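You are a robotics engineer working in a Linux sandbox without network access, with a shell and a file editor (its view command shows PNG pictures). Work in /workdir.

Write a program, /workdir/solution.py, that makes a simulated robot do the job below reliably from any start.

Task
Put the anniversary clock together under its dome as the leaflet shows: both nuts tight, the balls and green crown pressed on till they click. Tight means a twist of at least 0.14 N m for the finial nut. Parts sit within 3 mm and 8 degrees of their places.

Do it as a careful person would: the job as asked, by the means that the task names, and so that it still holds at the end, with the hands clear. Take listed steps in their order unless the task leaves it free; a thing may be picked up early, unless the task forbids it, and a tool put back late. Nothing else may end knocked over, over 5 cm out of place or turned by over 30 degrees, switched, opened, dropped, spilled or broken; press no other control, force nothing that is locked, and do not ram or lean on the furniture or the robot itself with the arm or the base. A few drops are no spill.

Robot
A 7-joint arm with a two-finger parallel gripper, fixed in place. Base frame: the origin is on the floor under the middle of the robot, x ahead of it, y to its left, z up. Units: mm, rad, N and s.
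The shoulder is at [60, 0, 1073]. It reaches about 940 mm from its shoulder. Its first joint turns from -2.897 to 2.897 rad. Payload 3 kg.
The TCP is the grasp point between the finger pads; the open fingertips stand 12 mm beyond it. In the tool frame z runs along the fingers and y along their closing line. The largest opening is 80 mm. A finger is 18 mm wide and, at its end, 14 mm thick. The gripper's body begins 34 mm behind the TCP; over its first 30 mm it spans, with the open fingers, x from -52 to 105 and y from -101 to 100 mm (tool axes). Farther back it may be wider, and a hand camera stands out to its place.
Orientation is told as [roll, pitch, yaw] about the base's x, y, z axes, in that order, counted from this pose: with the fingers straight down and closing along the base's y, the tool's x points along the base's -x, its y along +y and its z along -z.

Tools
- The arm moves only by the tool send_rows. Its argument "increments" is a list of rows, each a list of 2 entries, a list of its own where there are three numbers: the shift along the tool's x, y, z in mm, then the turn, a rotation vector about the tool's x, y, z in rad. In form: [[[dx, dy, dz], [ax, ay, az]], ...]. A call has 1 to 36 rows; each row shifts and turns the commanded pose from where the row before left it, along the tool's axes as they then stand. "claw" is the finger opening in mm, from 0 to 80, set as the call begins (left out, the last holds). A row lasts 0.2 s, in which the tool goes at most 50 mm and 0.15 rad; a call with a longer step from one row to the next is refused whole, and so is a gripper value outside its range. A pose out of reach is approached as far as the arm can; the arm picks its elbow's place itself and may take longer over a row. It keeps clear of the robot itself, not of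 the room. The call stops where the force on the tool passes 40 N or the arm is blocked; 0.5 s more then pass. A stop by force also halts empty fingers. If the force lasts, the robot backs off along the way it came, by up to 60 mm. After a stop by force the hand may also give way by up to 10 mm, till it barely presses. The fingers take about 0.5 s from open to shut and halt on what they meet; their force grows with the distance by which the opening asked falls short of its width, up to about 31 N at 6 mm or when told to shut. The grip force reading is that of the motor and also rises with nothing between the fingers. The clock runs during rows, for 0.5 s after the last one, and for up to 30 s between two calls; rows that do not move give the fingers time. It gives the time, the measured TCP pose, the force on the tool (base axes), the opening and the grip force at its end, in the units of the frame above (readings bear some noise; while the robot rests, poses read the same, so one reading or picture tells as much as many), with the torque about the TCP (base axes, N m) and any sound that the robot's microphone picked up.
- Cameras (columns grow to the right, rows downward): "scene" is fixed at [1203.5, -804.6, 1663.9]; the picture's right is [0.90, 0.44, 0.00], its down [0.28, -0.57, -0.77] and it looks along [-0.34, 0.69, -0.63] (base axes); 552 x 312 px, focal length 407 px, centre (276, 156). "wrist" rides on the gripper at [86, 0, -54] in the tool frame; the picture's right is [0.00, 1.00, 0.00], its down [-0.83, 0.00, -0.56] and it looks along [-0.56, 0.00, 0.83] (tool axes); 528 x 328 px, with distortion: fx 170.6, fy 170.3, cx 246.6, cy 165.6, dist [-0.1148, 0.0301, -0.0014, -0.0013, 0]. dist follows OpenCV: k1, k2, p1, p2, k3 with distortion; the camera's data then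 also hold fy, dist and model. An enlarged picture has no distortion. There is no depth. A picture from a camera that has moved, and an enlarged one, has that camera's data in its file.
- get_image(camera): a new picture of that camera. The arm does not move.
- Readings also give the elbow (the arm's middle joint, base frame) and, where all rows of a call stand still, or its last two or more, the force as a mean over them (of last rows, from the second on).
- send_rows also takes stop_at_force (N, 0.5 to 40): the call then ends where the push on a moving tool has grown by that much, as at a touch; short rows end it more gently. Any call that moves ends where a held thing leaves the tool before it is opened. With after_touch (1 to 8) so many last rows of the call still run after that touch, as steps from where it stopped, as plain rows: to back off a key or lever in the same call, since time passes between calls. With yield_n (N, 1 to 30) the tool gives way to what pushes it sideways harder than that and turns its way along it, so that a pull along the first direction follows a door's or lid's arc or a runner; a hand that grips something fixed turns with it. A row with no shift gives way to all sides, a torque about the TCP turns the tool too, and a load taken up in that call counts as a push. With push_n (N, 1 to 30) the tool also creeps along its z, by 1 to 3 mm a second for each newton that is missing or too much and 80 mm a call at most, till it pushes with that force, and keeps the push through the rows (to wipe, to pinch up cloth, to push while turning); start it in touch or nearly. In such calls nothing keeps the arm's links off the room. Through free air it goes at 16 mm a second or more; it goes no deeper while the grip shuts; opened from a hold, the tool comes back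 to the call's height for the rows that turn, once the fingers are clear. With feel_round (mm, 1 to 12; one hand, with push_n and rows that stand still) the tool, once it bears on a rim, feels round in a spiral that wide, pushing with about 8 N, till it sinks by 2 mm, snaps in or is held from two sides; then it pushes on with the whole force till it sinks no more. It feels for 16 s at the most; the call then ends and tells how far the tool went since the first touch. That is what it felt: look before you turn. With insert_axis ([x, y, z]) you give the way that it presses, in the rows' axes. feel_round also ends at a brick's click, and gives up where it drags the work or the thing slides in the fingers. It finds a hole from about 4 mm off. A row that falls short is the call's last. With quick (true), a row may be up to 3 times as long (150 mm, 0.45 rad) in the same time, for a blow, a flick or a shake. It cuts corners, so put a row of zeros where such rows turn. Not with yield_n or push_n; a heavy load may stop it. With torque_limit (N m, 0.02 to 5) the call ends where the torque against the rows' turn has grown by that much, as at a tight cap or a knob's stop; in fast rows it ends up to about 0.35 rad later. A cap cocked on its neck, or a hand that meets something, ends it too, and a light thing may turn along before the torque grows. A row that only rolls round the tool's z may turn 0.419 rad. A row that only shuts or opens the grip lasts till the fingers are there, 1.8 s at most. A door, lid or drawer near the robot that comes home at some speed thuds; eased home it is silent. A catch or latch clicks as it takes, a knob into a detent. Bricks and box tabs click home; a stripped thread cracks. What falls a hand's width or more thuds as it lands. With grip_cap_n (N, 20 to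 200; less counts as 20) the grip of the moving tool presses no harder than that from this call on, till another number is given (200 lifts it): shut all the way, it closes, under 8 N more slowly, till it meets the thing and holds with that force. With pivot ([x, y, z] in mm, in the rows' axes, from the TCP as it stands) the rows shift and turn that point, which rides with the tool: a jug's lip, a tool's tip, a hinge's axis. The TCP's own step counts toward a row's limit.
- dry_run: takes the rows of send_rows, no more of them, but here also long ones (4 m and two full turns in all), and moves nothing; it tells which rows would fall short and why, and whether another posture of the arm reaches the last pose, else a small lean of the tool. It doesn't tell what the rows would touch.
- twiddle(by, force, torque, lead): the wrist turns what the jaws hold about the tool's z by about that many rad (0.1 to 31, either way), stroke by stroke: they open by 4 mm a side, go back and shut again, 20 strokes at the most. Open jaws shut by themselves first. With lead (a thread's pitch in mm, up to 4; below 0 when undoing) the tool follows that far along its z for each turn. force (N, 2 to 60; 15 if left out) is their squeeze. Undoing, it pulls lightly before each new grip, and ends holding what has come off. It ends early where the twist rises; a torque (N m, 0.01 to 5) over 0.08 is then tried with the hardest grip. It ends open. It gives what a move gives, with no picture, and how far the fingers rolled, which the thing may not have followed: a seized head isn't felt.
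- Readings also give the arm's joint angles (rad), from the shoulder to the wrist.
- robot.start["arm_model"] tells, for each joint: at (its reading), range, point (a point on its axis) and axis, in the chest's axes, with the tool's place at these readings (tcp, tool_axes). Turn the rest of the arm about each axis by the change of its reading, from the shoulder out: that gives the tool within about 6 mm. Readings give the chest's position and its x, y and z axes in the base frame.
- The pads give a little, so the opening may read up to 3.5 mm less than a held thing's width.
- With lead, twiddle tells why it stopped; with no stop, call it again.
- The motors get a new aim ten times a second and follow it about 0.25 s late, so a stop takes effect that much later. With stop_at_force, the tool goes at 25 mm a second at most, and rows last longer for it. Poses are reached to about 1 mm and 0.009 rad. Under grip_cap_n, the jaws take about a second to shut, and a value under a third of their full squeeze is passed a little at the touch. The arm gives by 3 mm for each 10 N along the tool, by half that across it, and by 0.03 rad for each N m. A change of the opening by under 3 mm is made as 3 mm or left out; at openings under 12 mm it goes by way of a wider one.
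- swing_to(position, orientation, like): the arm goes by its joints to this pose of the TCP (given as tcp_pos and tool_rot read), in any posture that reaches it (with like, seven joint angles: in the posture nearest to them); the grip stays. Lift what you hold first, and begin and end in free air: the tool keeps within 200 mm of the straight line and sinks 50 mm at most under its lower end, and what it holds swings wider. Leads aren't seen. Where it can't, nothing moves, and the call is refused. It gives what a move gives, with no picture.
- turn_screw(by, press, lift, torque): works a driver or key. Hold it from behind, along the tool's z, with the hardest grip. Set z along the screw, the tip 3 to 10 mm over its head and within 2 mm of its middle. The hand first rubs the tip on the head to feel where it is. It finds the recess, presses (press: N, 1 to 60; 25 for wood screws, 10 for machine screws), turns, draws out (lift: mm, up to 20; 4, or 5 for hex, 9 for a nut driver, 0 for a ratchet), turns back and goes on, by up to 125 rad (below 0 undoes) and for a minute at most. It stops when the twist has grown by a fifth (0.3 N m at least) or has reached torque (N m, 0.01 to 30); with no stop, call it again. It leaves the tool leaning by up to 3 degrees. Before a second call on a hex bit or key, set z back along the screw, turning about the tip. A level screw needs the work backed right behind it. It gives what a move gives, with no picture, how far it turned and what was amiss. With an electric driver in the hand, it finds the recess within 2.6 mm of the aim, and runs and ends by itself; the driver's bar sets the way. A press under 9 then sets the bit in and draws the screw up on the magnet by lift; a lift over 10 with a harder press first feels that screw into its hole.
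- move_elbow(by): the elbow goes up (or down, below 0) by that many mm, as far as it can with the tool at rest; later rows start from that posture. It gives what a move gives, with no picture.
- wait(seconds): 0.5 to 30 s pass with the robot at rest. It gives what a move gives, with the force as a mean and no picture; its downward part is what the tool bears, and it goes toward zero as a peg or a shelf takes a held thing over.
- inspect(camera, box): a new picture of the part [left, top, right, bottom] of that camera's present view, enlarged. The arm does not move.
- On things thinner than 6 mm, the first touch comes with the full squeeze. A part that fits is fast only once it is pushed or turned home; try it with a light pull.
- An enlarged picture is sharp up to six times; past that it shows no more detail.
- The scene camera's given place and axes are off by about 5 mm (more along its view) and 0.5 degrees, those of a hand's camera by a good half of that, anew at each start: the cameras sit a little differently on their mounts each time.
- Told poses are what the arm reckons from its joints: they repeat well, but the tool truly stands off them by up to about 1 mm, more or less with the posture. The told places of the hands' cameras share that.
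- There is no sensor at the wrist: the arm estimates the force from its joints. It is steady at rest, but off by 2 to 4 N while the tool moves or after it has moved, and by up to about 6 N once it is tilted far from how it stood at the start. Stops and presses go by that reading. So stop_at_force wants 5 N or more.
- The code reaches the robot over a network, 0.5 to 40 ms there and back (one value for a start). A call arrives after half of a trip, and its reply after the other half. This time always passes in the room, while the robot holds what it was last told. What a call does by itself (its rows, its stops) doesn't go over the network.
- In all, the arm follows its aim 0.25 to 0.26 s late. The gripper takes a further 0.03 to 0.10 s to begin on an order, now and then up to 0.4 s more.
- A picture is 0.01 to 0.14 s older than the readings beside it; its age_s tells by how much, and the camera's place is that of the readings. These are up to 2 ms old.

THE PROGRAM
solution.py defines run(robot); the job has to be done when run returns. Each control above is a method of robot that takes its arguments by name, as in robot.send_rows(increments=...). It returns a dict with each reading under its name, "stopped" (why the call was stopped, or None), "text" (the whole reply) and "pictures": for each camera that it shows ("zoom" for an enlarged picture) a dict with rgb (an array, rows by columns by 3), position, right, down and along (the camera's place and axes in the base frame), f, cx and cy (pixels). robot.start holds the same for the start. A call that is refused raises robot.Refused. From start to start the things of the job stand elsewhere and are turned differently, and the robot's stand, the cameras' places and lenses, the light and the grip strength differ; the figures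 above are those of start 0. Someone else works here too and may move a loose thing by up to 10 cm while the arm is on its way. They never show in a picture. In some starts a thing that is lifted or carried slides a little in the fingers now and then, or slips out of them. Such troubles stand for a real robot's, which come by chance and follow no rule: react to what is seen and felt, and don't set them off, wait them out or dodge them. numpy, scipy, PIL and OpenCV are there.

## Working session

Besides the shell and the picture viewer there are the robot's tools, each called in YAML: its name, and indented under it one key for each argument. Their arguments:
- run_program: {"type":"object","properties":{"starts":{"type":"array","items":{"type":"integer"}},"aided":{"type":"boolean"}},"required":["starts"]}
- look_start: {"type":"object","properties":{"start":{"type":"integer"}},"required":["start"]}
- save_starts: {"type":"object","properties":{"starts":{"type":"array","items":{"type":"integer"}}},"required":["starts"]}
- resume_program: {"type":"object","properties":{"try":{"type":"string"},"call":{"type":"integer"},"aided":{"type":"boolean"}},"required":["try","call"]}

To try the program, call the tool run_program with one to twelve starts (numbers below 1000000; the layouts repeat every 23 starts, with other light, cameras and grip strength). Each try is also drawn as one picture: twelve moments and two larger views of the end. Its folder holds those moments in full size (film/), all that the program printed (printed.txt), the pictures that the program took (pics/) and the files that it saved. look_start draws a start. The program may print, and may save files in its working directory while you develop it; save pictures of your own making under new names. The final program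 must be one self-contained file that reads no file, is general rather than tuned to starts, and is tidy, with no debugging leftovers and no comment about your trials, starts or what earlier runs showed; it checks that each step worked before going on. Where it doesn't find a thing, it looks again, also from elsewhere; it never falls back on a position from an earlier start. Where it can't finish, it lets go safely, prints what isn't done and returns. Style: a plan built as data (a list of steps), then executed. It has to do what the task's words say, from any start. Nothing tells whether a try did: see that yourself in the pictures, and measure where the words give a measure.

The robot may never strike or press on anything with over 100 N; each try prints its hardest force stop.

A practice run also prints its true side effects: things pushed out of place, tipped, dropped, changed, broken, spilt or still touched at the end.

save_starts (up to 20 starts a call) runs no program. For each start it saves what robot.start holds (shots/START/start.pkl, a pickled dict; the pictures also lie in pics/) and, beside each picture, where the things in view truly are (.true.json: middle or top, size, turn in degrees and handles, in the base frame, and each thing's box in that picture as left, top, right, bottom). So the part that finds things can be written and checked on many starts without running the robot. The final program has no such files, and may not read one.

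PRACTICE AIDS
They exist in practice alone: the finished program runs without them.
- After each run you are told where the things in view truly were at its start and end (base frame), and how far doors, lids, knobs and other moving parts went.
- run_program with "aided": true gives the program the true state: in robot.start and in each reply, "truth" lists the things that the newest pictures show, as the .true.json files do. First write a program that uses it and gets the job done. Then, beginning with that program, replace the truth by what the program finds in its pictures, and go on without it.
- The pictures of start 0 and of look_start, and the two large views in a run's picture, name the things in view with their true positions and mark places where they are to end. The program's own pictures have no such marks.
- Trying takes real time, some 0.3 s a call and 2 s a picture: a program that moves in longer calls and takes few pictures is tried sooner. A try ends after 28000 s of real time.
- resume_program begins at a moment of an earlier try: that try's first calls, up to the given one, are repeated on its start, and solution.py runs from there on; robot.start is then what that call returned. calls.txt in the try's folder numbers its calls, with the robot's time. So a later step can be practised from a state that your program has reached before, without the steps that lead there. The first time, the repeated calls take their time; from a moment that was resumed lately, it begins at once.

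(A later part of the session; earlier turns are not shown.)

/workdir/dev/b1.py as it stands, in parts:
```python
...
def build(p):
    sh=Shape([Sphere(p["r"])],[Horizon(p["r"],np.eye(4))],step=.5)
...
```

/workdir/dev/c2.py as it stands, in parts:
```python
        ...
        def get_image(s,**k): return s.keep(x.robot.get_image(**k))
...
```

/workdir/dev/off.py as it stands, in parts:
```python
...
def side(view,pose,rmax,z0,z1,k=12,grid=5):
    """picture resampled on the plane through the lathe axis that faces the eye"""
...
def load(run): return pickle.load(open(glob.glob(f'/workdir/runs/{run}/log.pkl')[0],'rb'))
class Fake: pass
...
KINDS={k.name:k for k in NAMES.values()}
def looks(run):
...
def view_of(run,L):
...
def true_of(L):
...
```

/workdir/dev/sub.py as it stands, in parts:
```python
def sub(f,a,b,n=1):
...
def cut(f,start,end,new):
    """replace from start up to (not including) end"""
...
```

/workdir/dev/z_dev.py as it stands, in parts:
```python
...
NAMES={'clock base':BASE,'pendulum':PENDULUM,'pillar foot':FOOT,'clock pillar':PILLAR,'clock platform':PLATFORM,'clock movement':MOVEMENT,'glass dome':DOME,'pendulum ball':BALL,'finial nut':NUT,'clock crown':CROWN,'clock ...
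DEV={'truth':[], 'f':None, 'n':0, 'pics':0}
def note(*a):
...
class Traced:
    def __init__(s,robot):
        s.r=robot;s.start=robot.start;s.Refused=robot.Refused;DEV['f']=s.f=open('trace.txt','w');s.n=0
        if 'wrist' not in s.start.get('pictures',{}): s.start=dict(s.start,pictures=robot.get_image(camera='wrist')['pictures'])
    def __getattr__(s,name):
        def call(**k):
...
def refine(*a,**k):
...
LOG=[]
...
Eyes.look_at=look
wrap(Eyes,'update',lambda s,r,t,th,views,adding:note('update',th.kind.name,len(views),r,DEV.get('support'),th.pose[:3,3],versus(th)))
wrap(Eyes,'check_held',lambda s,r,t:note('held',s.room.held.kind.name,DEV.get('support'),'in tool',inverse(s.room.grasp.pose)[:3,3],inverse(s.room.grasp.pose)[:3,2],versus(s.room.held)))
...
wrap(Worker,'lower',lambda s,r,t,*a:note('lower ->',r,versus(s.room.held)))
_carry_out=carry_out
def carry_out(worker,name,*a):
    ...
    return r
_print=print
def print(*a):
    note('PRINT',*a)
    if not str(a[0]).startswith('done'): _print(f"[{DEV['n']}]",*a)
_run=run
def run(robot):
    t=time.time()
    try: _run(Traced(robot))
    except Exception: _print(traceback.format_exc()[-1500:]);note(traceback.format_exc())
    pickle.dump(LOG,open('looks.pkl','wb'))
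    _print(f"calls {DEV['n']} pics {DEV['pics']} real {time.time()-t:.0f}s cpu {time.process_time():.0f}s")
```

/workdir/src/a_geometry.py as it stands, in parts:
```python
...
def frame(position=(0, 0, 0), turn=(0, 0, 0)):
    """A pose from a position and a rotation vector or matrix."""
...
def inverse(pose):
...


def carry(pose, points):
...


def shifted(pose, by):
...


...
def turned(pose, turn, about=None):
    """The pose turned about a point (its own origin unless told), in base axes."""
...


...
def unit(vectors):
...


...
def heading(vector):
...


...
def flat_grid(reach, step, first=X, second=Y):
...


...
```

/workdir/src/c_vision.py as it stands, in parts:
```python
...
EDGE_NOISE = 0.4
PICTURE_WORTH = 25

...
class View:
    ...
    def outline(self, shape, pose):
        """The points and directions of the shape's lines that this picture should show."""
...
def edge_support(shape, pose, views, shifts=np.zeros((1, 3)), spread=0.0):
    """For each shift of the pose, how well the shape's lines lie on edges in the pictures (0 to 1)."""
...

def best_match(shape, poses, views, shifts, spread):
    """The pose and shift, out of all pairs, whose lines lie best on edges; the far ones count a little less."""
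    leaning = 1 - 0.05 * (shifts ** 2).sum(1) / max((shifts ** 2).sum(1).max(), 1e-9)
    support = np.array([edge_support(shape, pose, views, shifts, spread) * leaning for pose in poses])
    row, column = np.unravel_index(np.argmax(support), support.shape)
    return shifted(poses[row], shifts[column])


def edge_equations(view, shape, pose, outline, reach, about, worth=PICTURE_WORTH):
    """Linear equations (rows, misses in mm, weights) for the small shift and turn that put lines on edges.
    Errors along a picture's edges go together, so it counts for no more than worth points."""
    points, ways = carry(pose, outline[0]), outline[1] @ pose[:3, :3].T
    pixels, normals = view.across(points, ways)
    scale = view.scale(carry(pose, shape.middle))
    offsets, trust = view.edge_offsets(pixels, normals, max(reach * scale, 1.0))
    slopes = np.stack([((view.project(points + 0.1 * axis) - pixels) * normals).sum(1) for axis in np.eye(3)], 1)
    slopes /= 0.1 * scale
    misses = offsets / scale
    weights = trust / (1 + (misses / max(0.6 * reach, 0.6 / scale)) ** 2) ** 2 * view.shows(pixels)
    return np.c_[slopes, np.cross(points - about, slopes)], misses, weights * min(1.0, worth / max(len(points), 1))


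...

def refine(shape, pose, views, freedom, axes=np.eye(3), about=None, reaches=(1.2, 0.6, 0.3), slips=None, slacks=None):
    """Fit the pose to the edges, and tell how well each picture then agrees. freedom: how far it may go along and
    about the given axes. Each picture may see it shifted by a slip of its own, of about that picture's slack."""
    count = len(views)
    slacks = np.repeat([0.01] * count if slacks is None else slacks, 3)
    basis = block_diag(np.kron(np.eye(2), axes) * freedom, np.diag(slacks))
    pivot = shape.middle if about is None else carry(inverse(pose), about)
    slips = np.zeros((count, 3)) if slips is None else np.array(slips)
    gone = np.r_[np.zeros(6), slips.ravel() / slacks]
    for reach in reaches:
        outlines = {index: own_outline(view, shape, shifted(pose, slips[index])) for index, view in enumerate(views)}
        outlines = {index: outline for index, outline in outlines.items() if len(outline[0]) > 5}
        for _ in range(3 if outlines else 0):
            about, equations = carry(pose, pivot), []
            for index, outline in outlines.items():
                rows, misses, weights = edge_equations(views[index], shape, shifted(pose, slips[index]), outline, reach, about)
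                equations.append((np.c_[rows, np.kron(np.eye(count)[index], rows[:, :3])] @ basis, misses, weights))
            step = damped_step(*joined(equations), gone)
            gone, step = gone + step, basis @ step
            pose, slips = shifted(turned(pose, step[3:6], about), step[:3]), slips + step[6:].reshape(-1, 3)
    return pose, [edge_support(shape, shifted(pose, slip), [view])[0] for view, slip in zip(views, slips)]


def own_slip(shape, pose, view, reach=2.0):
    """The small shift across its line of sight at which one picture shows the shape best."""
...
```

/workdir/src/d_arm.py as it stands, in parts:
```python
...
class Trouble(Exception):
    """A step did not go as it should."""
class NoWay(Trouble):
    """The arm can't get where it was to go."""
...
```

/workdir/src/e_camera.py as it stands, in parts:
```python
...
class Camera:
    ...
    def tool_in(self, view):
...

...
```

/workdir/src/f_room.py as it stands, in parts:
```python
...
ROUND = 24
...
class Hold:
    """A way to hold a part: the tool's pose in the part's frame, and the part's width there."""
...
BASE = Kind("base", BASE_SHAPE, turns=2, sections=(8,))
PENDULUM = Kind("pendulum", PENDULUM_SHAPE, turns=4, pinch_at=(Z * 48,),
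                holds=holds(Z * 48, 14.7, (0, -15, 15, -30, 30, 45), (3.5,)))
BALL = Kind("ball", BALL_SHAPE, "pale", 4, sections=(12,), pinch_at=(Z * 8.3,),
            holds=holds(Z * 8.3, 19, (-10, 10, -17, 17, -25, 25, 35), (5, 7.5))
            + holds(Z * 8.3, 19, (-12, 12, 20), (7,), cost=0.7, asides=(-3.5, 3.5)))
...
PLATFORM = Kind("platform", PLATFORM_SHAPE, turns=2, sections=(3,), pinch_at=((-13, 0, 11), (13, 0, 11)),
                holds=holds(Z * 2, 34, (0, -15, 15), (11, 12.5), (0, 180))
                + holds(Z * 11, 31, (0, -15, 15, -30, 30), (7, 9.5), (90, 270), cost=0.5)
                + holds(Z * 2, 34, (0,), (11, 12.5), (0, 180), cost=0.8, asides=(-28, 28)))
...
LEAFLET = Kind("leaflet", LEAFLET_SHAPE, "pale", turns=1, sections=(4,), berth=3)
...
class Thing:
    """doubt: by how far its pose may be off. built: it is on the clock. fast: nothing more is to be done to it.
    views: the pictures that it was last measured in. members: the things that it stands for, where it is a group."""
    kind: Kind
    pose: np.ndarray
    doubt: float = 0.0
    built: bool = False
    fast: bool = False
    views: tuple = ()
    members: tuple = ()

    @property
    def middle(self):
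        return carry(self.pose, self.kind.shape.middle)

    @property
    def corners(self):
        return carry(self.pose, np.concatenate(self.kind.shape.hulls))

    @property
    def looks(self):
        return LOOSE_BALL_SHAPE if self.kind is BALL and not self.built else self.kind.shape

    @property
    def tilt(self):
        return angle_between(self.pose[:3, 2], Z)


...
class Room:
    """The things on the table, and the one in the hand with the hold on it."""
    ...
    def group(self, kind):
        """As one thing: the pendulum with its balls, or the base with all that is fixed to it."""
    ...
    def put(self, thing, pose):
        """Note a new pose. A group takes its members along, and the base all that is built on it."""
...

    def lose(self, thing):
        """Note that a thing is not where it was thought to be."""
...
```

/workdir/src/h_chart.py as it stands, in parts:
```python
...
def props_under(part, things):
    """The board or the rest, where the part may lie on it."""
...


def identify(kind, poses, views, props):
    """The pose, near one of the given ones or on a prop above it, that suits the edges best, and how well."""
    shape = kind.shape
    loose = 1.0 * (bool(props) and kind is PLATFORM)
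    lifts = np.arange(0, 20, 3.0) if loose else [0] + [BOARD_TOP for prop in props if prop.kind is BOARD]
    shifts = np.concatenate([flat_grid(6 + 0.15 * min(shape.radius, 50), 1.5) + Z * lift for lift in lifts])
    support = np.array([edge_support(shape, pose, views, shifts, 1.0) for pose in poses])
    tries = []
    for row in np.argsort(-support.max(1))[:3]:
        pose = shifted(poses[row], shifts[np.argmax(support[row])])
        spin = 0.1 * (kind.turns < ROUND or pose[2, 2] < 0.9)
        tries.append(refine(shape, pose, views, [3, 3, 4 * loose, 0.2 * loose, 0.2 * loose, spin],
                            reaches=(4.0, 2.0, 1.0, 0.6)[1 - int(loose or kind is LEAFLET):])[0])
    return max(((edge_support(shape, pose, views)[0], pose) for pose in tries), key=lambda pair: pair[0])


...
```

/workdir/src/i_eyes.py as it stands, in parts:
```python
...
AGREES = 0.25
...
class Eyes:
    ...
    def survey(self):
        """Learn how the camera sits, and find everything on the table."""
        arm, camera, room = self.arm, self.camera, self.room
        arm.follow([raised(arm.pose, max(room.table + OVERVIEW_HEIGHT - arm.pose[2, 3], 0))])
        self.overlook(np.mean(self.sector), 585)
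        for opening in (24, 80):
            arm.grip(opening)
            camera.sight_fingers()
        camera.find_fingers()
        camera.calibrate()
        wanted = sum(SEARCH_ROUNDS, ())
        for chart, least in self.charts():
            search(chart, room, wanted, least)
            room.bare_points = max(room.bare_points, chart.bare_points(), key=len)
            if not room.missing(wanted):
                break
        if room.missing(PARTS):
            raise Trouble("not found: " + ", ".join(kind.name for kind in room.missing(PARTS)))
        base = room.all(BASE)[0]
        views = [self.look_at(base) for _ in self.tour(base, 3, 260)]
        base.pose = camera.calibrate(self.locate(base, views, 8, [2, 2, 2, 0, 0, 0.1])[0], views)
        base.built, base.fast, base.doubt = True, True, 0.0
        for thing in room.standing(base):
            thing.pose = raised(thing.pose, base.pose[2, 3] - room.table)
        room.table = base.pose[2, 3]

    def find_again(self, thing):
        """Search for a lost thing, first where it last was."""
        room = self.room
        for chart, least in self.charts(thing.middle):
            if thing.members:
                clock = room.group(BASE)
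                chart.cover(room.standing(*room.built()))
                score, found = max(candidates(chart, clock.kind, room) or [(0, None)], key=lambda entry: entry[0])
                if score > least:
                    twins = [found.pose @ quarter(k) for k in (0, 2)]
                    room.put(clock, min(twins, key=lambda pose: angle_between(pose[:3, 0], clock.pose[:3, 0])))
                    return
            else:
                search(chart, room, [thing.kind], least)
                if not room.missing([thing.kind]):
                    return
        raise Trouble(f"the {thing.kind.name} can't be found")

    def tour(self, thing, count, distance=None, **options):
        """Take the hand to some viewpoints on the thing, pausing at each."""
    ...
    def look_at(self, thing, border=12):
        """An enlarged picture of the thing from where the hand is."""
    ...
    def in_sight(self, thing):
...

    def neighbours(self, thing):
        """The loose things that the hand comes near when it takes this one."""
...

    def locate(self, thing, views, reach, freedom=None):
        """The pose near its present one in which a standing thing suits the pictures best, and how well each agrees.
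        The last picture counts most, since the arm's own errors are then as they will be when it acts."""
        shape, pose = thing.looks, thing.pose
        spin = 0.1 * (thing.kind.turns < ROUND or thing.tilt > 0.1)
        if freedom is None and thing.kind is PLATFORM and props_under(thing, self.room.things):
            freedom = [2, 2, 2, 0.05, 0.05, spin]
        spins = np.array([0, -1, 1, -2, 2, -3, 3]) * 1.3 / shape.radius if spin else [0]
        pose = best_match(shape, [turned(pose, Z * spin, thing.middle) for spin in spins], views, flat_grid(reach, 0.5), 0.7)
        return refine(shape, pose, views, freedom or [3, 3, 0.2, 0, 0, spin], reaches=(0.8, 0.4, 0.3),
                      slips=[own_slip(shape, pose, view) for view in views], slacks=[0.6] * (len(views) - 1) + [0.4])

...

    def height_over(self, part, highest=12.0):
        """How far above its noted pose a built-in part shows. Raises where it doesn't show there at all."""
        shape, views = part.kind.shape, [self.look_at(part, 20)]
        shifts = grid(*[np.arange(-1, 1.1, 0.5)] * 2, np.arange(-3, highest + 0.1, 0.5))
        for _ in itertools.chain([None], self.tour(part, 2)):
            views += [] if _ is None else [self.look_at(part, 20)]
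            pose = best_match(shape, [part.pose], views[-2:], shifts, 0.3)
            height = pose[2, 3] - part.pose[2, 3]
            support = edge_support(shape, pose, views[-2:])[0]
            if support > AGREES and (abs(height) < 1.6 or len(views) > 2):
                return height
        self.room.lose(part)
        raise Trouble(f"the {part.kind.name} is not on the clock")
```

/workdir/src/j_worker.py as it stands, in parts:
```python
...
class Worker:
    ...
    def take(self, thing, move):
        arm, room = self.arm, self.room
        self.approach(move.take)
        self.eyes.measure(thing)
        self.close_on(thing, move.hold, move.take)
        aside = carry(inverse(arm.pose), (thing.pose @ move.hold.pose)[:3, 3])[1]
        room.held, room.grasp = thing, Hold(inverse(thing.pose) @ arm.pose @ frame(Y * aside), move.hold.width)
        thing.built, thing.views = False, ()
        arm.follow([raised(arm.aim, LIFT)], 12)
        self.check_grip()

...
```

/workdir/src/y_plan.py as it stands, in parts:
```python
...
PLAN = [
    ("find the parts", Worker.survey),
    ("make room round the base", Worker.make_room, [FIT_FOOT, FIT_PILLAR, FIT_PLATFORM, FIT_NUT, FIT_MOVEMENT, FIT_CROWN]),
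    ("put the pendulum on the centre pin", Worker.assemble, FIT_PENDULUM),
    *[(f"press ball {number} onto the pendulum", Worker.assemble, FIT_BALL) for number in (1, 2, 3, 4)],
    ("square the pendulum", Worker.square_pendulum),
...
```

```bash
cd /workdir && python3 - <<'EOF'
exec(open('dev/sub.py').read())
# --- vision: better use of each picture
sub('src/c_vision.py','PICTURE_WORTH = 25','PICTURE_WORTH = 300')
cut('src/c_vision.py','def best_match(','def edge_equations(','''def best_match(shape, poses, views, shifts, spread):
    """The pose and shift, out of all pairs, whose lines lie best on edges. Later poses and far shifts count less."""
    leaning = 1 - 0.05 * (shifts ** 2).sum(1) / max((shifts ** 2).sum(1).max(), 1e-9)
    support = np.array([edge_support(shape, pose, views, shifts, spread) * leaning * (1 - 0.003 * rank)
                        for rank, pose in enumerate(poses)])
    row, column = np.unravel_index(np.argmax(support), support.shape)
    return shifted(poses[row], shifts[column])


def swung(pose, axis, about, step, count):
    """The pose, and copies of it turned by more and more steps to either side."""
    return [turned(pose, axis * step * k, about) for k in sorted(range(-count, count + 1), key=abs)]


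''')
sub('src/h_chart.py','''reaches=(4.0, 2.0, 1.0, 0.6)[1 - int(loose or kind is LEAFLET):])[0])''','''reaches=(4.0, 2.0, 1.0, 0.6)[1 - int(loose or kind is LEAFLET):], worth=25)[0])''')
sub('src/c_vision.py','reaches=(1.2, 0.6, 0.3), slips=None, slacks=None):','reaches=(1.2, 0.8, 0.5, 0.3),\n           slips=None, slacks=None, worth=PICTURE_WORTH):')
sub('src/c_vision.py','''                rows, misses, weights = edge_equations(views[index], shape, shifted(pose, slips[index]), outline, reach, about)''','''                rows, misses, weights = edge_equations(views[index], shape, shifted(pose, slips[index]), outline,
                                                       reach, about, worth)''')
sub('src/c_vision.py','about, worth=PICTURE_WORTH):\n    """Linear','about, worth):\n    """Linear')
cut('src/i_eyes.py','    def locate(','    def height_over(','''    def locate(self, thing, views):
        """The pose near its present one in which a standing thing suits the pictures best, and how well each agrees."""
        shape, pose = thing.looks, thing.pose
        spin = 1.0 * (thing.kind.turns < ROUND or thing.tilt > 0.1)
        sink, lean = (0.7 if thing.built or thing.kind is BASE else 0.3), 0.0
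        if thing.kind is PLATFORM and not thing.built and props_under(thing, self.room.things):
            sink, lean = 2.0, 0.05
        elif any(member.kind is PENDULUM for member in thing.members):
            pose, lean = frame(pose[:3, 3], Z * heading(pose[:3, 0])), 0.01
        pose = best_match(shape, swung(pose, Z, thing.middle, 1.3 / shape.radius, 4 if spin else 0), views,
                          flat_grid(8, 0.5), 0.7 if len(views) > 1 else 0.4)
        slips = [own_slip(shape, pose, view) for view in views] if len(views) > 1 else None
        return refine(shape, pose, views, [3, 3, sink, lean, lean, spin * 3 / shape.radius], reaches=(0.8, 0.5, 0.3),
                      slips=slips, slacks=[0.6] * len(views) if slips else None)

    def measure(self, thing, viewpoints=0):
        """Measure a thing and its neighbours from some new viewpoints, or else from where the hand is."""
        watched = {other: [] for other in [thing] + self.neighbours(thing)}
        for _ in self.tour(thing, viewpoints) if viewpoints else [None]:
            for other, views in watched.items():
                if other is thing or self.in_sight(other):
                    views.append(self.look_at(other))
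        if not watched[thing]:
            raise NoWay(f"there is no view of the {thing.kind.name}")
        gone = [other for other, views in watched.items() if views and not self.update(other, views)]
        for other in gone:
            self.room.lose(other)
        if gone:
            raise Trouble(f"the {gone[0].kind.name} is not where it was")

    def update(self, thing, views):
        """Note the pose that the pictures give. Tells whether they show the thing there."""
        views = [view for view in views if len(view.outline(thing.looks, thing.pose)[0]) > 25]
        if not views:
            return True
        pose, supports = self.locate(thing, views)
        if supports[-1] < AGREES and np.mean(supports) < 1.5 * AGREES:
            return False
        self.room.put(thing, pose)
        thing.doubt = min(thing.doubt, 0.5 if len(views) > 1 else 1.5)
        return True

    def check_held(self):
        """Measure how the held part sits in the fingers: it may have slid down or swung about the closing line."""
        thing = self.room.held
        thing.pose = self.arm.pose @ inverse(self.room.grasp.pose)
        view = self.look_at(thing, 20)
        shape, tool = thing.kind.shape, self.camera.tool_in(view)
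        pads, closing = carry(tool, Z * 3.5), tool[:3, 1]
        slides = np.arange(-10, 14, 0.4)[:, None] * unit(closing * closing[2] - Z)
        swing, best = 0.05 * (thing.kind is not BALL), (AGREES, None)
        for count in (4, 20) if swing else (0,):
            pose = best_match(shape, swung(thing.pose, closing, pads, min(1.2 / shape.radius, 0.06), count), [view], slides, 0.3)
            pose, (support,) = refine(shape, pose, [view], [2, 0.2, 2, swing / 10, swing, swing / 10], tool[:3, :3], pads)
            best = max(best, (support, pose), key=lambda entry: entry[0])
            if support > 0.62:
                break
        if best[1] is not None:
            thing.pose, self.room.grasp = best[1], Hold(inverse(best[1]) @ tool, self.room.grasp.width)

''')
sub('src/i_eyes.py','self.locate(base, views, 8, [2, 2, 2, 0, 0, 0.1])[0]','self.locate(base, views)[0]')
sub('src/f_room.py','''    views: tuple = ()
''','')
sub('src/f_room.py','''    views: the pictures that it was last measured in. members:''','''    members:''')
sub('src/j_worker.py','thing.built, thing.views = False, ()','thing.built = False')
sub('dev/z_dev.py','th,views,adding:','th,views:')
# --- dev: states and resume
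cut('dev/z_dev.py','_carry_out=carry_out','_print=print','''STATES={}
def snapshot(w,tag):
    r=w.room;enc=lambda t:dict(kind=t.kind.name,**{k:v for k,v in vars(t).items() if k not in('kind','members')})
    STATES[DEV['n']]=dict(tag=tag,things=[enc(t) for t in r.things],lost=[enc(t) for t in r.lost],held=r.things.index(r.held) if r.held else None,
        grasp=r.grasp and vars(r.grasp).copy(),table=r.table,bare=r.bare_points,error=w.camera.error,mounts=list(w.camera.mounts),sector=w.eyes.sector,aim=w.arm.aim,
        reply={k:v for k,v in w.arm.reply.items() if k not in('pictures','truth')},start={k:v for k,v in w.arm.robot.start.items() if k not in('pictures','truth')},truth=DEV['truth'])
def restore(w,S):
    K={k.name:k for k in NAMES.values()};dec=lambda d:Thing(**dict(d,kind=K[d['kind']]));r=w.room
    r.things=[dec(d) for d in S['things']];r.lost=[dec(d) for d in S['lost']];r.held=None if S['held'] is None else r.things[S['held']]
    r.grasp=S['grasp'] and Hold(**S['grasp']);r.table=S['table'];r.bare_points=S['bare'];w.camera.error=S['error'];w.camera.mounts=S['mounts'];w.eyes.sector=S['sector'];w.arm.aim=S['aim']
_regain=Worker.regain
def regain(s):
    snapshot(s,DEV.get('step'));note('STATE',DEV['n']);return _regain(s)
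Worker.regain=regain
_carry_out=carry_out
def carry_out(worker,name,*a):
    note('=====',name);t=time.time();c=time.process_time();DEV['worker']=worker;DEV['step']=name
    r=_carry_out(worker,name,*a)
    note('end',name,r,f'{time.time()-t:.0f}s real {time.process_time()-c:.0f}s cpu')
    return r
''')
cut('dev/z_dev.py','_run=run',None,'''_run=run
RESUME=None
def resumed(robot):
    """RESUME=(state, number of steps)"""
    S,count=RESUME
    pics={c:robot.get_image(camera=c)['pictures'][c] for c in('scene','wrist')}
    robot.start={**S['start'],**S['reply'],'pictures':pics}
    w=Worker(robot);restore(w,S);i=[p[0] for p in PLAN].index(S['tag'])
    for step in PLAN[i:i+count]:
        if not carry_out(w,*step): break
def run(robot):
    t=time.time()
    try: (resumed if RESUME else _run)(Traced(robot))
    except Exception: _print(traceback.format_exc()[-1500:]);note(traceback.format_exc())
    pickle.dump(LOG,open('looks.pkl','wb'));pickle.dump(STATES,open('states.pkl','wb'))
    _print(f"calls {DEV['n']} pics {DEV['pics']} real {time.time()-t:.0f}s cpu {time.process_time():.0f}s")
''')
sub('dev/z_dev.py',"""        if 'wrist' not in s.start.get('pictures',{}): s.start=dict(s.start,pictures=robot.get_image(camera='wrist')['pictures'])
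""","")
open('dev/resume.py','w').write('''import sys,pickle,glob,subprocess,base64,zlib
run,call,count=sys.argv[1],int(sys.argv[2]),int(sys.argv[3])
S=pickle.load(open(glob.glob(f'/workdir/runs/{run}*')[0]+'/states.pkl','rb'))[call]
open('/tmp/z_res.py','w').write(f"import base64,zlib\\nRESUME=(pickle.loads(zlib.decompress(base64.b64decode({base64.b64encode(zlib.compress(pickle.dumps(S)))!r}))),{count})\\n")
subprocess.run(['/workdir/dev/build.sh','dev/z_dev.py','/tmp/z_res.py']);print(S['tag'])
''')
EOF
cat > dev/h3.py <<'EOF'
exec(open('dev/off.py').read())
import collections
R=collections.defaultdict(list)
def group_of(L):
    room=Room();room.things=[Thing(KINDS[n],p,built=True) for n,p in L['members']]
    g=room.group(KINDS[L['kind']]);return room,g
for run in sys.argv[1:]:
    LL=looks(run)
    for A,B in zip(LL,LL[1:]):
        if not(A['held'] and B['members'] and B['call']==A['call']+1): continue
        E=Eyes.__new__(Eyes);E.room,g=group_of(B);k=KINDS[A['kind']]
        pose,s=E.locate(g,[view_of(run,B)]);tb=true_of(B)
        eb=carry(pose,KINDS[B['kind']].shape.middle)-tb['centre'];eb0=carry(B['prior'],KINDS[B['kind']].shape.middle)-tb['centre']
        th=Thing(k,A['prior']);E.room.held=th;E.room.grasp=Hold(inverse(A['prior'])@A['tool'],0);E.arm=Fake();E.arm.pose=A['tool'];v=view_of(run,A)
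        E.look_at=lambda *a:v;E.camera=Fake();E.camera.tool_in=lambda v:A['tool'];E.check_held()
        ta=true_of(A);ea=carry(th.pose,k.shape.middle+(Z*.7 if k is BALL else 0))-ta['centre']
        dy=(np.degrees(heading(pose[:3,0]))-tb['yaw']+45)%90-45
        R[k.name].append((*(ea-eb),dy,s[0],A['call'],np.degrees(th.tilt),ta['tilt']))
for k,r in R.items():
    r=np.array(r);print(k,len(r),'rel',np.hypot(r[:,0],r[:,1]).round(1),'z',r[:,2].round(1),'yaw',np.abs(r[:,3]).max().round(1),'support',r[:,4].min().round(2))
    if k=='movement': print(r[:,5:].T)
EOF
OMP_NUM_THREADS=1 python3 dev/h3.py 034_start5 034_start8 034_start20
```

```text
pendulum 3 rel [0.4 0.4 0.6] z [-0.5  0.2  0.7] yaw 0.3 support 0.73
ball 12 rel [0.9 1.4 0.8 0.8 0.6 1.6 0.3 0.8 0.6 1.6 1.  0.6] z [-0.4  0.   0.7 -0.7  0.9  0.1  0.8 -0.4  0.5  0.8  0.2  0.2] yaw 0.8 support 0.49
foot 6 rel [0.4 1.  0.6 1.1 0.8 1.2] z [-1.6 -0.5  0.4  0.9 -0.7  0.8] yaw 0.8 support 0.73
pillar 6 rel [0.7 0.6 0.9 0.5 0.4 0.1] z [-0.1 -0.3  0.8  0.7 -0.6 -0.1] yaw 0.7 support 0.69
platform 3 rel [1.  1.3 0.4] z [-1.3  0.8  0.8] yaw 0.2 support 0.8
nut 19 rel [3.9 1.3 1.2 0.6 1.3 1.5 1.9 1.1 1.4 0.8 0.6 1.7 1.5 1.  1.1 1.3 0.4 7.5 0.4] z [0.9 1.7 0.9 1.2 1.3 1.4 2.1 1.8 1.7 0.2 1.4 2.2 1.3 1.2 0.9 1.3 1.6 1.4 1.1] yaw 2.7 support 0.21
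movement 13 rel [0.9 1.2 1.  1.7 0.5 1.2 2.7 0.3 2.  0.6 0.8 0.7 2.2] z [-0.2  0.8  0.3  2.9  2.1  3.5  4.9 -0.2  0.6  1.2  1.2  0.1 -1.4] yaw 0.6 support 0.71
[[628.   591.   597.   603.   609.   613.   617.   685.   691.   697.   703.   880.   887.  ]
 [  1.44   0.58   2.21   4.63   0.28   0.74   0.12   0.21   0.86   1.38   1.43   1.79   0.22]
 [  1.     1.     3.     5.    13.    14.    14.     1.     1.     2.     2.     2.     1.  ]]
crown 4 rel [ 0.5  0.8  0.8 10.4] z [0.2 1.7 1.7 2.5] yaw 0.2 support 0.07
dome 2 rel [1.3 1.1] z [1.  1.5] yaw 0.3 support 0.51
```

```bash
cd /workdir && ls && wc -l src/*.py dev/*.py && cat dev/build.sh && cat src/a_geometry.py src/b_parts.py
```

```text
__pycache__
dev
mont.py
pics
runs
shots
show_truth.py
solution.py
src
start0
tr.py
   309 src/a_geometry.py
    87 src/b_parts.py
   206 src/c_vision.py
   159 src/d_arm.py
    87 src/e_camera.py
   209 src/f_room.py
   247 src/g_planner.py
   209 src/h_chart.py
   195 src/i_eyes.py
   341 src/j_worker.py
    60 src/y_plan.py
    28 dev/aid.py
    18 dev/b1.py
    40 dev/c1.py
    43 dev/c2.py
     8 dev/d1.py
    17 dev/d2.py
    16 dev/d3.py
    18 dev/d4.py
    18 dev/d5.py
     9 dev/data.py
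    25 dev/e1.py
    28 dev/e2.py
    32 dev/e3.py
    12 dev/e4.py
    31 dev/e5.py
    21 dev/h1.py
    22 dev/h2.py
    21 dev/h3.py
    12 dev/m1.py
    52 dev/m10.py
    16 dev/m11.py
    29 dev/m12.py
    30 dev/m13.py
    15 dev/m14.py
    18 dev/m15.py
    21 dev/m16.py
    13 dev/m17.py
    28 dev/m18.py
    16 dev/m2.py
    17 dev/m3.py
    19 dev/m4.py
    20 dev/m5.py
    27 dev/m6.py
    34 dev/m7.py
    13 dev/m8.py
    12 dev/m9.py
   118 dev/off.py
     5 dev/resume.py
     5 dev/sub.py
    16 dev/t1.py
    27 dev/t2.py
    58 dev/t3.py
    15 dev/t4.py
    69 dev/x1.py
    20 dev/x2.py
    11 dev/x3.py
     3 dev/x4.py
    41 dev/xlib.py
    99 dev/z_dev.py
    12 dev/z_exp.py
  3407 total
#!/bin/bash
# build.sh [extra files]: concatenates src into solution.py
cd /workdir; cat src/[a-z]_*.py "$@" > solution.py; python3 -m py_compile solution.py
import copy
import functools
import itertools
from dataclasses import dataclass, field, replace

import cv2
import numpy as np
from scipy.linalg import block_diag
from scipy.spatial.distance import cdist
from scipy.spatial.transform import Rotation

# ---------------------------------------------------------------------------
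# Poses (4 x 4 matrices; mm and rad)
# ---------------------------------------------------------------------------

X, Y, Z = np.eye(3)
HAND_DOWN = np.diag([-1.0, 1.0, -1.0])


def frame(position=(0, 0, 0), turn=(0, 0, 0)):
    """A pose from a position and a rotation vector or matrix."""
    turn = np.array(turn, float)
    pose = np.eye(4)
    pose[:3, :3] = turn if turn.ndim == 2 else cv2.Rodrigues(turn)[0]
    pose[:3, 3] = position
    return pose


def inverse(pose):
    return frame(-pose[:3, :3].T @ pose[:3, 3], pose[:3, :3].T)


def carry(pose, points):
    return np.asarray(points, float) @ pose[:3, :3].T + pose[:3, 3]


def shifted(pose, by):
    return frame(by) @ pose


def backed(pose, by):
    return pose @ frame(-Z * by)


def raised(pose, by):
    return shifted(pose, Z * by)


def hand_at(position, yaw, pitch=0.0):
    """A tool pose; with no pitch the fingers point down and the camera looks toward yaw."""
    return frame(position, Z * yaw) @ frame(turn=Y * pitch) @ frame(turn=HAND_DOWN)


def turned(pose, turn, about=None):
    """The pose turned about a point (its own origin unless told), in base axes."""
    about = pose[:3, 3] if about is None else np.asarray(about, float)
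    return frame(about, turn) @ frame(-about) @ pose


def turn_between(start, end):
    """The rotation vector, in base axes, from one pose to another."""
    return Rotation.from_matrix(end[:3, :3] @ start[:3, :3].T).as_rotvec()


def unit(vectors):
    vectors = np.asarray(vectors, float)
    return vectors / np.maximum(np.linalg.norm(vectors, axis=-1, keepdims=True), 1e-9)


def angle_between(a, b):
    return float(np.arccos(np.clip(unit(a) @ unit(b), -1, 1)))


def heading(vector):
    return float(np.arctan2(vector[1], vector[0]))


def level(angle):
    return np.array([np.cos(angle), np.sin(angle), 0.0])


def gap(a, b):
    """The distance between two points as seen from above."""
    return float(np.hypot(a[0] - b[0], a[1] - b[1]))


def grid(*axes):
    return np.stack(np.meshgrid(*axes, indexing="ij"), -1).reshape(-1, len(axes))


def flat_grid(reach, step, first=X, second=Y):
    steps = np.arange(-reach, reach + step / 2, step)
    return grid(steps, steps) @ np.array([first, second])


def circle(radius, count=24, centre=(0, 0), start=0.0, end=2 * np.pi):
    angles = np.linspace(start, end, count, endpoint=end - start < 6.28)
    return np.c_[np.cos(angles), np.sin(angles)] * radius + centre


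def rectangle(half_x, half_y, centre=(0, 0)):
    return np.array([(1, -1), (1, 1), (-1, 1), (-1, -1)]) * (half_x, half_y) + centre


# ---------------------------------------------------------------------------
# Solids. Each tells how far a point is outside it, and which lines an eye sees.
# ---------------------------------------------------------------------------

def dots_along(starts, ends, step):
    """Points spread along straight lines, with the lines' directions."""
    starts, ends = np.reshape(starts, (-1, 3)), np.reshape(ends, (-1, 3))
    counts = np.maximum(np.round(np.linalg.norm(ends - starts, axis=1) / step), 1).astype(int)
    line = np.repeat(np.arange(len(counts)), counts)
    share = (np.arange(len(line)) - (np.cumsum(counts) - counts)[line] + 0.5) / counts[line]
    return starts[line] + (ends - starts)[line] * share[:, None], unit(ends - starts)[line]


def dots_round(radius, height, step):
    ring = circle(1.0, max(12, int(2 * np.pi * radius / step)))
    return np.c_[ring * radius, np.full(len(ring), height)], np.c_[-ring[:, 1], ring[:, 0], np.zeros(len(ring))]


def joined(lines):
    lines = list(lines)
    return tuple(np.concatenate(column) for column in zip(*lines)) if lines else (np.zeros((0, 3)),) * 2


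class Lathe:
    """A turned solid: (radius, height) corners from the bottom up, and further visible rings."""

    def __init__(self, profile, at=None, rings=(), smooth=()):
        self.profile = np.array(profile, float)
        self.at = np.eye(4) if at is None else at
        self.rings = [corner for index, corner in enumerate(profile) if index not in smooth] + list(rings)

    def outside(self, points):
        radii, heights = self.profile.T
        across = np.hypot(points[..., 0], points[..., 1]) - np.interp(points[..., 2], heights, radii)
        return np.maximum(across, np.maximum(heights[0] - points[..., 2], points[..., 2] - heights[-1]))

    def lines(self, eye, step):
        found = [dots_round(radius, height, step) for radius, height in self.rings]
        for (r0, z0), (r1, z1) in zip(self.profile, self.profile[1:]):
            if z1 - z0 > 0.5:
                cosine = (r0 + (r1 - r0) * (eye[2] - z0) / (z1 - z0)) / max(np.hypot(eye[0], eye[1]), 1e-6)
                for side in (-1, 1) if abs(cosine) < 1 else ():
                    out = level(heading(eye) + side * np.arccos(cosine))
                    found.append(dots_along(out * r0 + Z * z0, out * r1 + Z * z1, step))
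        return joined(found)

    def hull(self):
        return np.concatenate([np.c_[circle(radius), np.full(24, height)] for radius, height in self.profile])


class Sphere:
    def __init__(self, radius, at=None):
        self.radius = radius
        self.at = np.eye(4) if at is None else at

    def outside(self, points):
        return np.linalg.norm(points, axis=-1) - self.radius

    def lines(self, eye, step):
        sine = self.radius / np.linalg.norm(eye)
        points, ways = dots_round(self.radius * np.sqrt(1 - sine ** 2), self.radius * sine, step)
        facing = frame(turn=unit(np.cross(Z, eye)) * angle_between(Z, eye))
        return carry(facing, points), carry(facing, ways)

    def hull(self):
        return np.concatenate([np.c_[circle(np.cos(up), 12), np.full(12, np.sin(up))]
                               for up in np.linspace(-1.5, 1.5, 7)]) * self.radius


class Prism:
    """A convex outline (counterclockwise) drawn out between two heights."""

    def __init__(self, outline, bottom, top, at=None):
        self.outline, self.bottom, self.top = np.array(outline, float), bottom, top
        self.at = np.eye(4) if at is None else at
        sides = np.roll(self.outline, -1, 0) - self.outline
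        self.normals = unit(np.c_[sides[:, 1], -sides[:, 0]])
        self.offsets = (self.normals * self.outline).sum(1)

    def outside(self, points):
        across = (self.normals @ points.reshape(-1, 3)[:, :2].T - self.offsets[:, None]).max(0).reshape(points.shape[:-1])
        return np.maximum(across, np.maximum(self.bottom - points[..., 2], points[..., 2] - self.top))

    def lines(self, eye, step):
        low, high = np.split(self.hull(), 2)
        facing = self.normals @ eye[:2] > self.offsets
        upright = (facing != np.roll(facing, 1)) | ((self.normals * np.roll(self.normals, 1, 0)).sum(1) < 0.6)
        return dots_along(np.r_[low, high, low[upright]],
                          np.r_[np.roll(low, -1, 0), np.roll(high, -1, 0), high[upright]], step)

    def hull(self):
        return np.concatenate([np.c_[self.outline, np.full(len(self.outline), height)]
                               for height in (self.bottom, self.top)])


class Rings:
    """Visible circles that bound no solid of their own, such as the mouths of holes."""

    def __init__(self, rings, at=None):
        self.rings = rings
        self.at = np.eye(4) if at is None else at

    def lines(self, eye, step):
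        return joined(dots_round(radius, height, step) for radius, height in self.rings)


class Horizon:
    """The line along which a mirror ball shows the edge of the table that it lies on."""

    def __init__(self, ball):
        self.radius, self.at = ball.radius, ball.at

    def lines(self, eye, step):
        ways = circle(1.0, int(4 * self.radius / step)) @ np.array([X, Y]) - 0.03 * Z
        points = self.radius * unit(ways + unit(eye - self.radius * unit(ways + unit(eye))))
        return points, unit(np.roll(points, -1, 0) - np.roll(points, 1, 0))


class Strokes:
    """Visible straight lines, each given by its two ends."""

    def __init__(self, ends):
        self.ends, self.at = np.array(ends, float), np.eye(4)

    def lines(self, eye, step):
        return dots_along(self.ends[:, 0], self.ends[:, 1], step)


class Shape:
    """A rigid set of solids; step is the spacing of the points on its lines."""

    def __init__(self, solids, marks=(), step=1.0, marks_only=False):
        self.solids, self.marks, self.step = list(solids), list(marks), step
        self.drawn = self.marks if marks_only else self.solids + self.marks
        self.inward = [inverse(solid.at) for solid in self.solids]
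        self.boxes = [(solid.hull().min(0), solid.hull().max(0)) for solid in self.solids]
        self.hulls = [carry(solid.at, solid.hull()) for solid in self.solids]
        corners = np.concatenate(self.hulls)
        self.low, self.high = corners.min(0), corners.max(0)
        self.middle = (self.low + self.high) / 2
        self.radius = float(np.linalg.norm(corners - self.middle, axis=1).max())

    def outside(self, pose, points, within=30.0):
        """How far the points lie outside the shape at this pose; far ones only count as far."""
        local = carry(inverse(pose), points)
        beyond = np.maximum(self.low - local, local - self.high)
        result = np.maximum(np.maximum(beyond[..., 0], beyond[..., 1]), beyond[..., 2])
        near = result < within
        if near.any():
            result[near] = np.min([solid.outside(carry(inward, local[near]))
                                   for solid, inward in zip(self.solids, self.inward)], axis=0)
        return result

    def skin(self):
        """Points spread over the surface."""
        spacing, here = 2 * self.step, np.eye(4)
        axes = [np.arange(low - spacing / 3, high + spacing, spacing) for low, high in zip(self.low, self.high)]
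        points = np.stack(np.meshgrid(*axes), -1).reshape(-1, 3)
        points = points[np.abs(self.outside(here, points)) < 0.55 * spacing]
        slopes = unit(np.stack([self.outside(here, points + 0.1 * axis) - self.outside(here, points - 0.1 * axis)
                                for axis in np.eye(3)], 1))
        points = points - slopes * self.outside(here, points)[:, None]
        return np.r_[points[np.abs(self.outside(here, points)) < 0.3], np.concatenate(self.hulls)]

    def lines(self, pose, eye):
        found = []
        for piece in self.drawn:
            place = pose @ piece.at
            points, ways = piece.lines(carry(inverse(place), eye), self.step)
            found.append((carry(place, points), ways @ place[:3, :3].T))
        return joined(found)

    def hides(self, pose, points, eye, margin=-0.15):
        """Which of the points the shape at this pose hides from the eye."""
        hidden = np.zeros(len(points), bool)
        ways, middle = unit(eye - points), carry(pose, self.middle)
        along = np.maximum(((middle - points) * ways).sum(1, keepdims=True), 0)
        if not (np.linalg.norm(points + ways * along - middle, axis=1) < self.radius + margin).any():
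            return hidden
        for solid, inward, box in zip(self.solids, self.inward, self.boxes):
            inward = inward @ inverse(pose)
            starts, slopes = carry(inward, points), ways @ inward[:3, :3].T + 1e-9
            first, second = (((corner + side * margin - starts) / slopes).T for corner, side in zip(box, (-1, 1)))
            near = np.minimum(first, second).max(0).clip(0.5)
            far = np.minimum(np.maximum(first, second).min(0), np.linalg.norm(eye - points, axis=1))
            hit = np.flatnonzero((far > near) & ~hidden)
            if len(hit):
                depths = near[hit, None] + (far - near)[hit, None] * np.linspace(0.03, 0.97, 14)
                hidden[hit] = (solid.outside(starts[hit, None] + slopes[hit, None] * depths[..., None]) < margin).any(1)
        return hidden


def placed(pieces, pose):
    """Copies of solids or marks, moved to a pose."""
    copies = [copy.copy(piece) for piece in pieces]
    for piece in copies:
        piece.at = pose @ piece.at
    return copies


def resting(shape, turn, floor=0.0):
    """The shape so turned, with its middle over the origin and its lowest point on the floor."""
    pose = turn @ frame(-shape.middle)
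    return raised(pose, floor - carry(pose, np.concatenate(shape.hulls))[:, 2].min())


# ---------------------------------------------------------------------------
# The kit and what else stands on the table. A part's z is its axis as built, from its underside.
# ---------------------------------------------------------------------------

ROD_X, ROD_TOP, PLINTH_TOP = 48.0, 121.0, 31.0
PIN_CIRCLE, BOARD_TOP = 26.0, 10.7


def pin(radius, bottom, top, x=0.0, y=0.0):
    return Lathe([(radius, bottom), (radius, top - 1.1), (radius - 1.1, top)], frame((x, y, 0)), smooth=(0, 1))


def stadium(half_length, radius):
    return np.r_[circle(radius, 11, (half_length - radius, 0), -np.pi / 2, np.pi / 2),
                 circle(radius, 11, (radius - half_length, 0), np.pi / 2, 1.5 * np.pi)]


def quarter(index):
    return frame(turn=Z * index * np.pi / 2)


BASE_SHAPE = Shape(
    [Lathe([(81.6, 0), (81.6, 8.5), (75, 21.1), (64.75, 21.11), (64.75, 27.4), (61.8, PLINTH_TOP)], smooth=(0, 1, 3)),
     Lathe([(6.2, PLINTH_TOP), (6.2, 33.8)], smooth=(0,)), pin(2.2, 33.8, 60)]
    + [Lathe([(3, PLINTH_TOP), (3, 105), (3, ROD_TOP - 1.2), (1.8, ROD_TOP)], frame(X * side * ROD_X), smooth=(0, 2))
       for side in (-1, 1)], step=2.0)
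PENDULUM_SHAPE = Shape(
    [Lathe([(10, 0), (10, 5.7), (5.2, 9.9), (5.2, 40), (7.35, 43.1), (7.35, 52.6), (3, 57.8)], smooth=(0, 3))]
    + [solid for k in range(4) for solid in (
        Lathe([(5.95, 0), (5.95, 4.9)], quarter(k) @ frame(X * PIN_CIRCLE)),
        pin(2.25, 4.9, 14.3, *level(k * np.pi / 2)[:2] * PIN_CIRCLE),
        Prism(rectangle(7, 3.05, (15, 0)), 0.5, 3.5, quarter(k)))], step=1.0)
BALL_SHAPE = Shape([Sphere(9.8, frame(Z * 8.3))], step=0.5)
LOOSE_BALL_SHAPE = Shape(BALL_SHAPE.solids, [Horizon(*BALL_SHAPE.solids)], step=0.5)
FOOT_SHAPE = Shape([Lathe([(10.5, 0), (10.5, 12)])], [Rings([(5.35, 0), (5.35, 12)])], step=0.8)
PILLAR_SHAPE = Shape([Lathe([(7.9, 0), (7.9, 62)])], [Rings([(5.3, 0), (5.3, 62)])], step=1.0)
PLATFORM_SHAPE = Shape([Prism(stadium(60, 17), 0, 4.1), pin(2.45, 4.1, 14, -13), pin(2.45, 4.1, 14, 13)],
                       [Rings([(4.3, 0), (4.3, 4.1)], frame(X * side * ROD_X)) for side in (-1, 1)], step=1.5)
NUT_SHAPE = Shape([Lathe([(9.55, 0), (9.55, 12.9), (5.4, 15.9), (6.9, 20.9), (1.3, 30)])], [Rings([(4.55, 0)])], step=0.7)
MOVEMENT_SHAPE = Shape(
    [Lathe([(29, -15.9), (30, -14.9), (30, 11.2), (31.8, 11.3), (31.8, 15.7), (29.1, 16.9)],
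           frame(Z * 41, X * np.pi / 2), smooth=(2,)),
     Prism(rectangle(23.5, 14.4), 0, 12), Lathe([(7, 70), (7, 74)], smooth=(0,)), pin(2.4, 74, 82.2)], step=1.5)
CROWN_SHAPE = Shape([Lathe([(8.45, 0), (8.45, 11.1), (4.2, 13.2)], smooth=(2,)), Sphere(7.25, frame(Z * 19.3)),
                     Lathe([(3, 25.6), (0.4, 31.2)], smooth=(0, 1))], [Rings([(3.9, 0)])], step=0.7)
DOME_SHAPE = Shape(
    [Lathe([(69, 0), (69, 2.5)], smooth=(0,)), Lathe([(67.3, 2.5), (67.3, 145.3)], smooth=(0, 1)),
     Sphere(67.3, frame(Z * 145.3)),
     Lathe([(11.7, 209.5), (11.7, 212.7), (5.3, 216.2), (5.3, 221.3), (11.45, 225.6), (11.45, 235), (6, 240.3)],
           smooth=(0,))], step=2.0)
BOARD_SHAPE = Shape([Prism(rectangle(110, 55), 0, BOARD_TOP)]
                    + [pin(2.4, BOARD_TOP, 19, x, y) for x in (-75, -25, 25, 75) for y in (-26, 26)], step=3.0)
REST_SHAPE = Shape([Prism(rectangle(60, 30), 0, 5.2)] + [Prism(rectangle(4, 30, (x, 0)), 5.2, 17) for x in (-34, 34)],
                   step=2.0)
LEAFLET_SHAPE = Shape([Prism(rectangle(211, 152, (0, 152)), -2, 0, frame(Z * 2, X * np.pi / 3))], step=6.0)


def across_hand(outline, low, high):
    """A solid with an (x, z) outline in the tool's frame, between two places on the closing line."""
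    return Prism(outline, -max(low, high), -min(low, high), frame(turn=X * np.pi / 2))


def finger_solids(side, face):
    tip = [(-9, -6), (9, -6), (9, 10.5), (7.5, 12), (-7.5, 12), (-9, 10.5)]
    return [across_hand(outline, side * (face + inner), side * (face + outer)) for outline, inner, outer in (
        (tip, 0, 14.5), (rectangle(10, 4.5, (0, -10.5)), 9, 21), (rectangle(11, 9.5, (0, -24.5)), 11, 26))]


FINGERS = {side: Shape(finger_solids(side, 0)) for side in (-1, 1)}
FINGER_LINES = {side: Shape([Prism(rectangle(7, 4, (0, side * 5)), -4, 11)], [Strokes(np.array([
    [(8.87, 9.45, -4.87), (8.87, 9.45, 10)], [(9.17, 14.32, -4.87), (9.17, 14.32, 10)],
    [(7.37, 2, 12), (7.37, 12.8, 12)], [(-7.67, 2, -4.87), (-7.67, 7.45, -4.87)]]) * (1, side, 1))], 0.5, True)
    for side in (-1, 1)}
PALM = Shape([across_hand([(-29, -112), (29, -112), (24.5, -70), (20.5, -45), (15.5, -34), (-15.5, -34),
                           (-20.5, -45), (-24.5, -70)], -102, 102)])


@functools.cache
def hand_shape(opening):
    """The gripper with its camera, in the tool's frame."""
    return Shape(PALM.solids + finger_solids(-1, opening / 2) + finger_solids(1, opening / 2) + [
        Prism(rectangle(11, 15, (-41, 0)), -84, -45),
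        across_hand([(90, -83), (110, -68), (94, -47), (74, -61)], -15, 15),
        across_hand([(28, -99), (82, -76), (78, -65), (24, -88)], -6, 6),
        Lathe([(45, -200), (45, -108)]), Prism(rectangle(36, 30, (0, -62)), -152, -108)])
```

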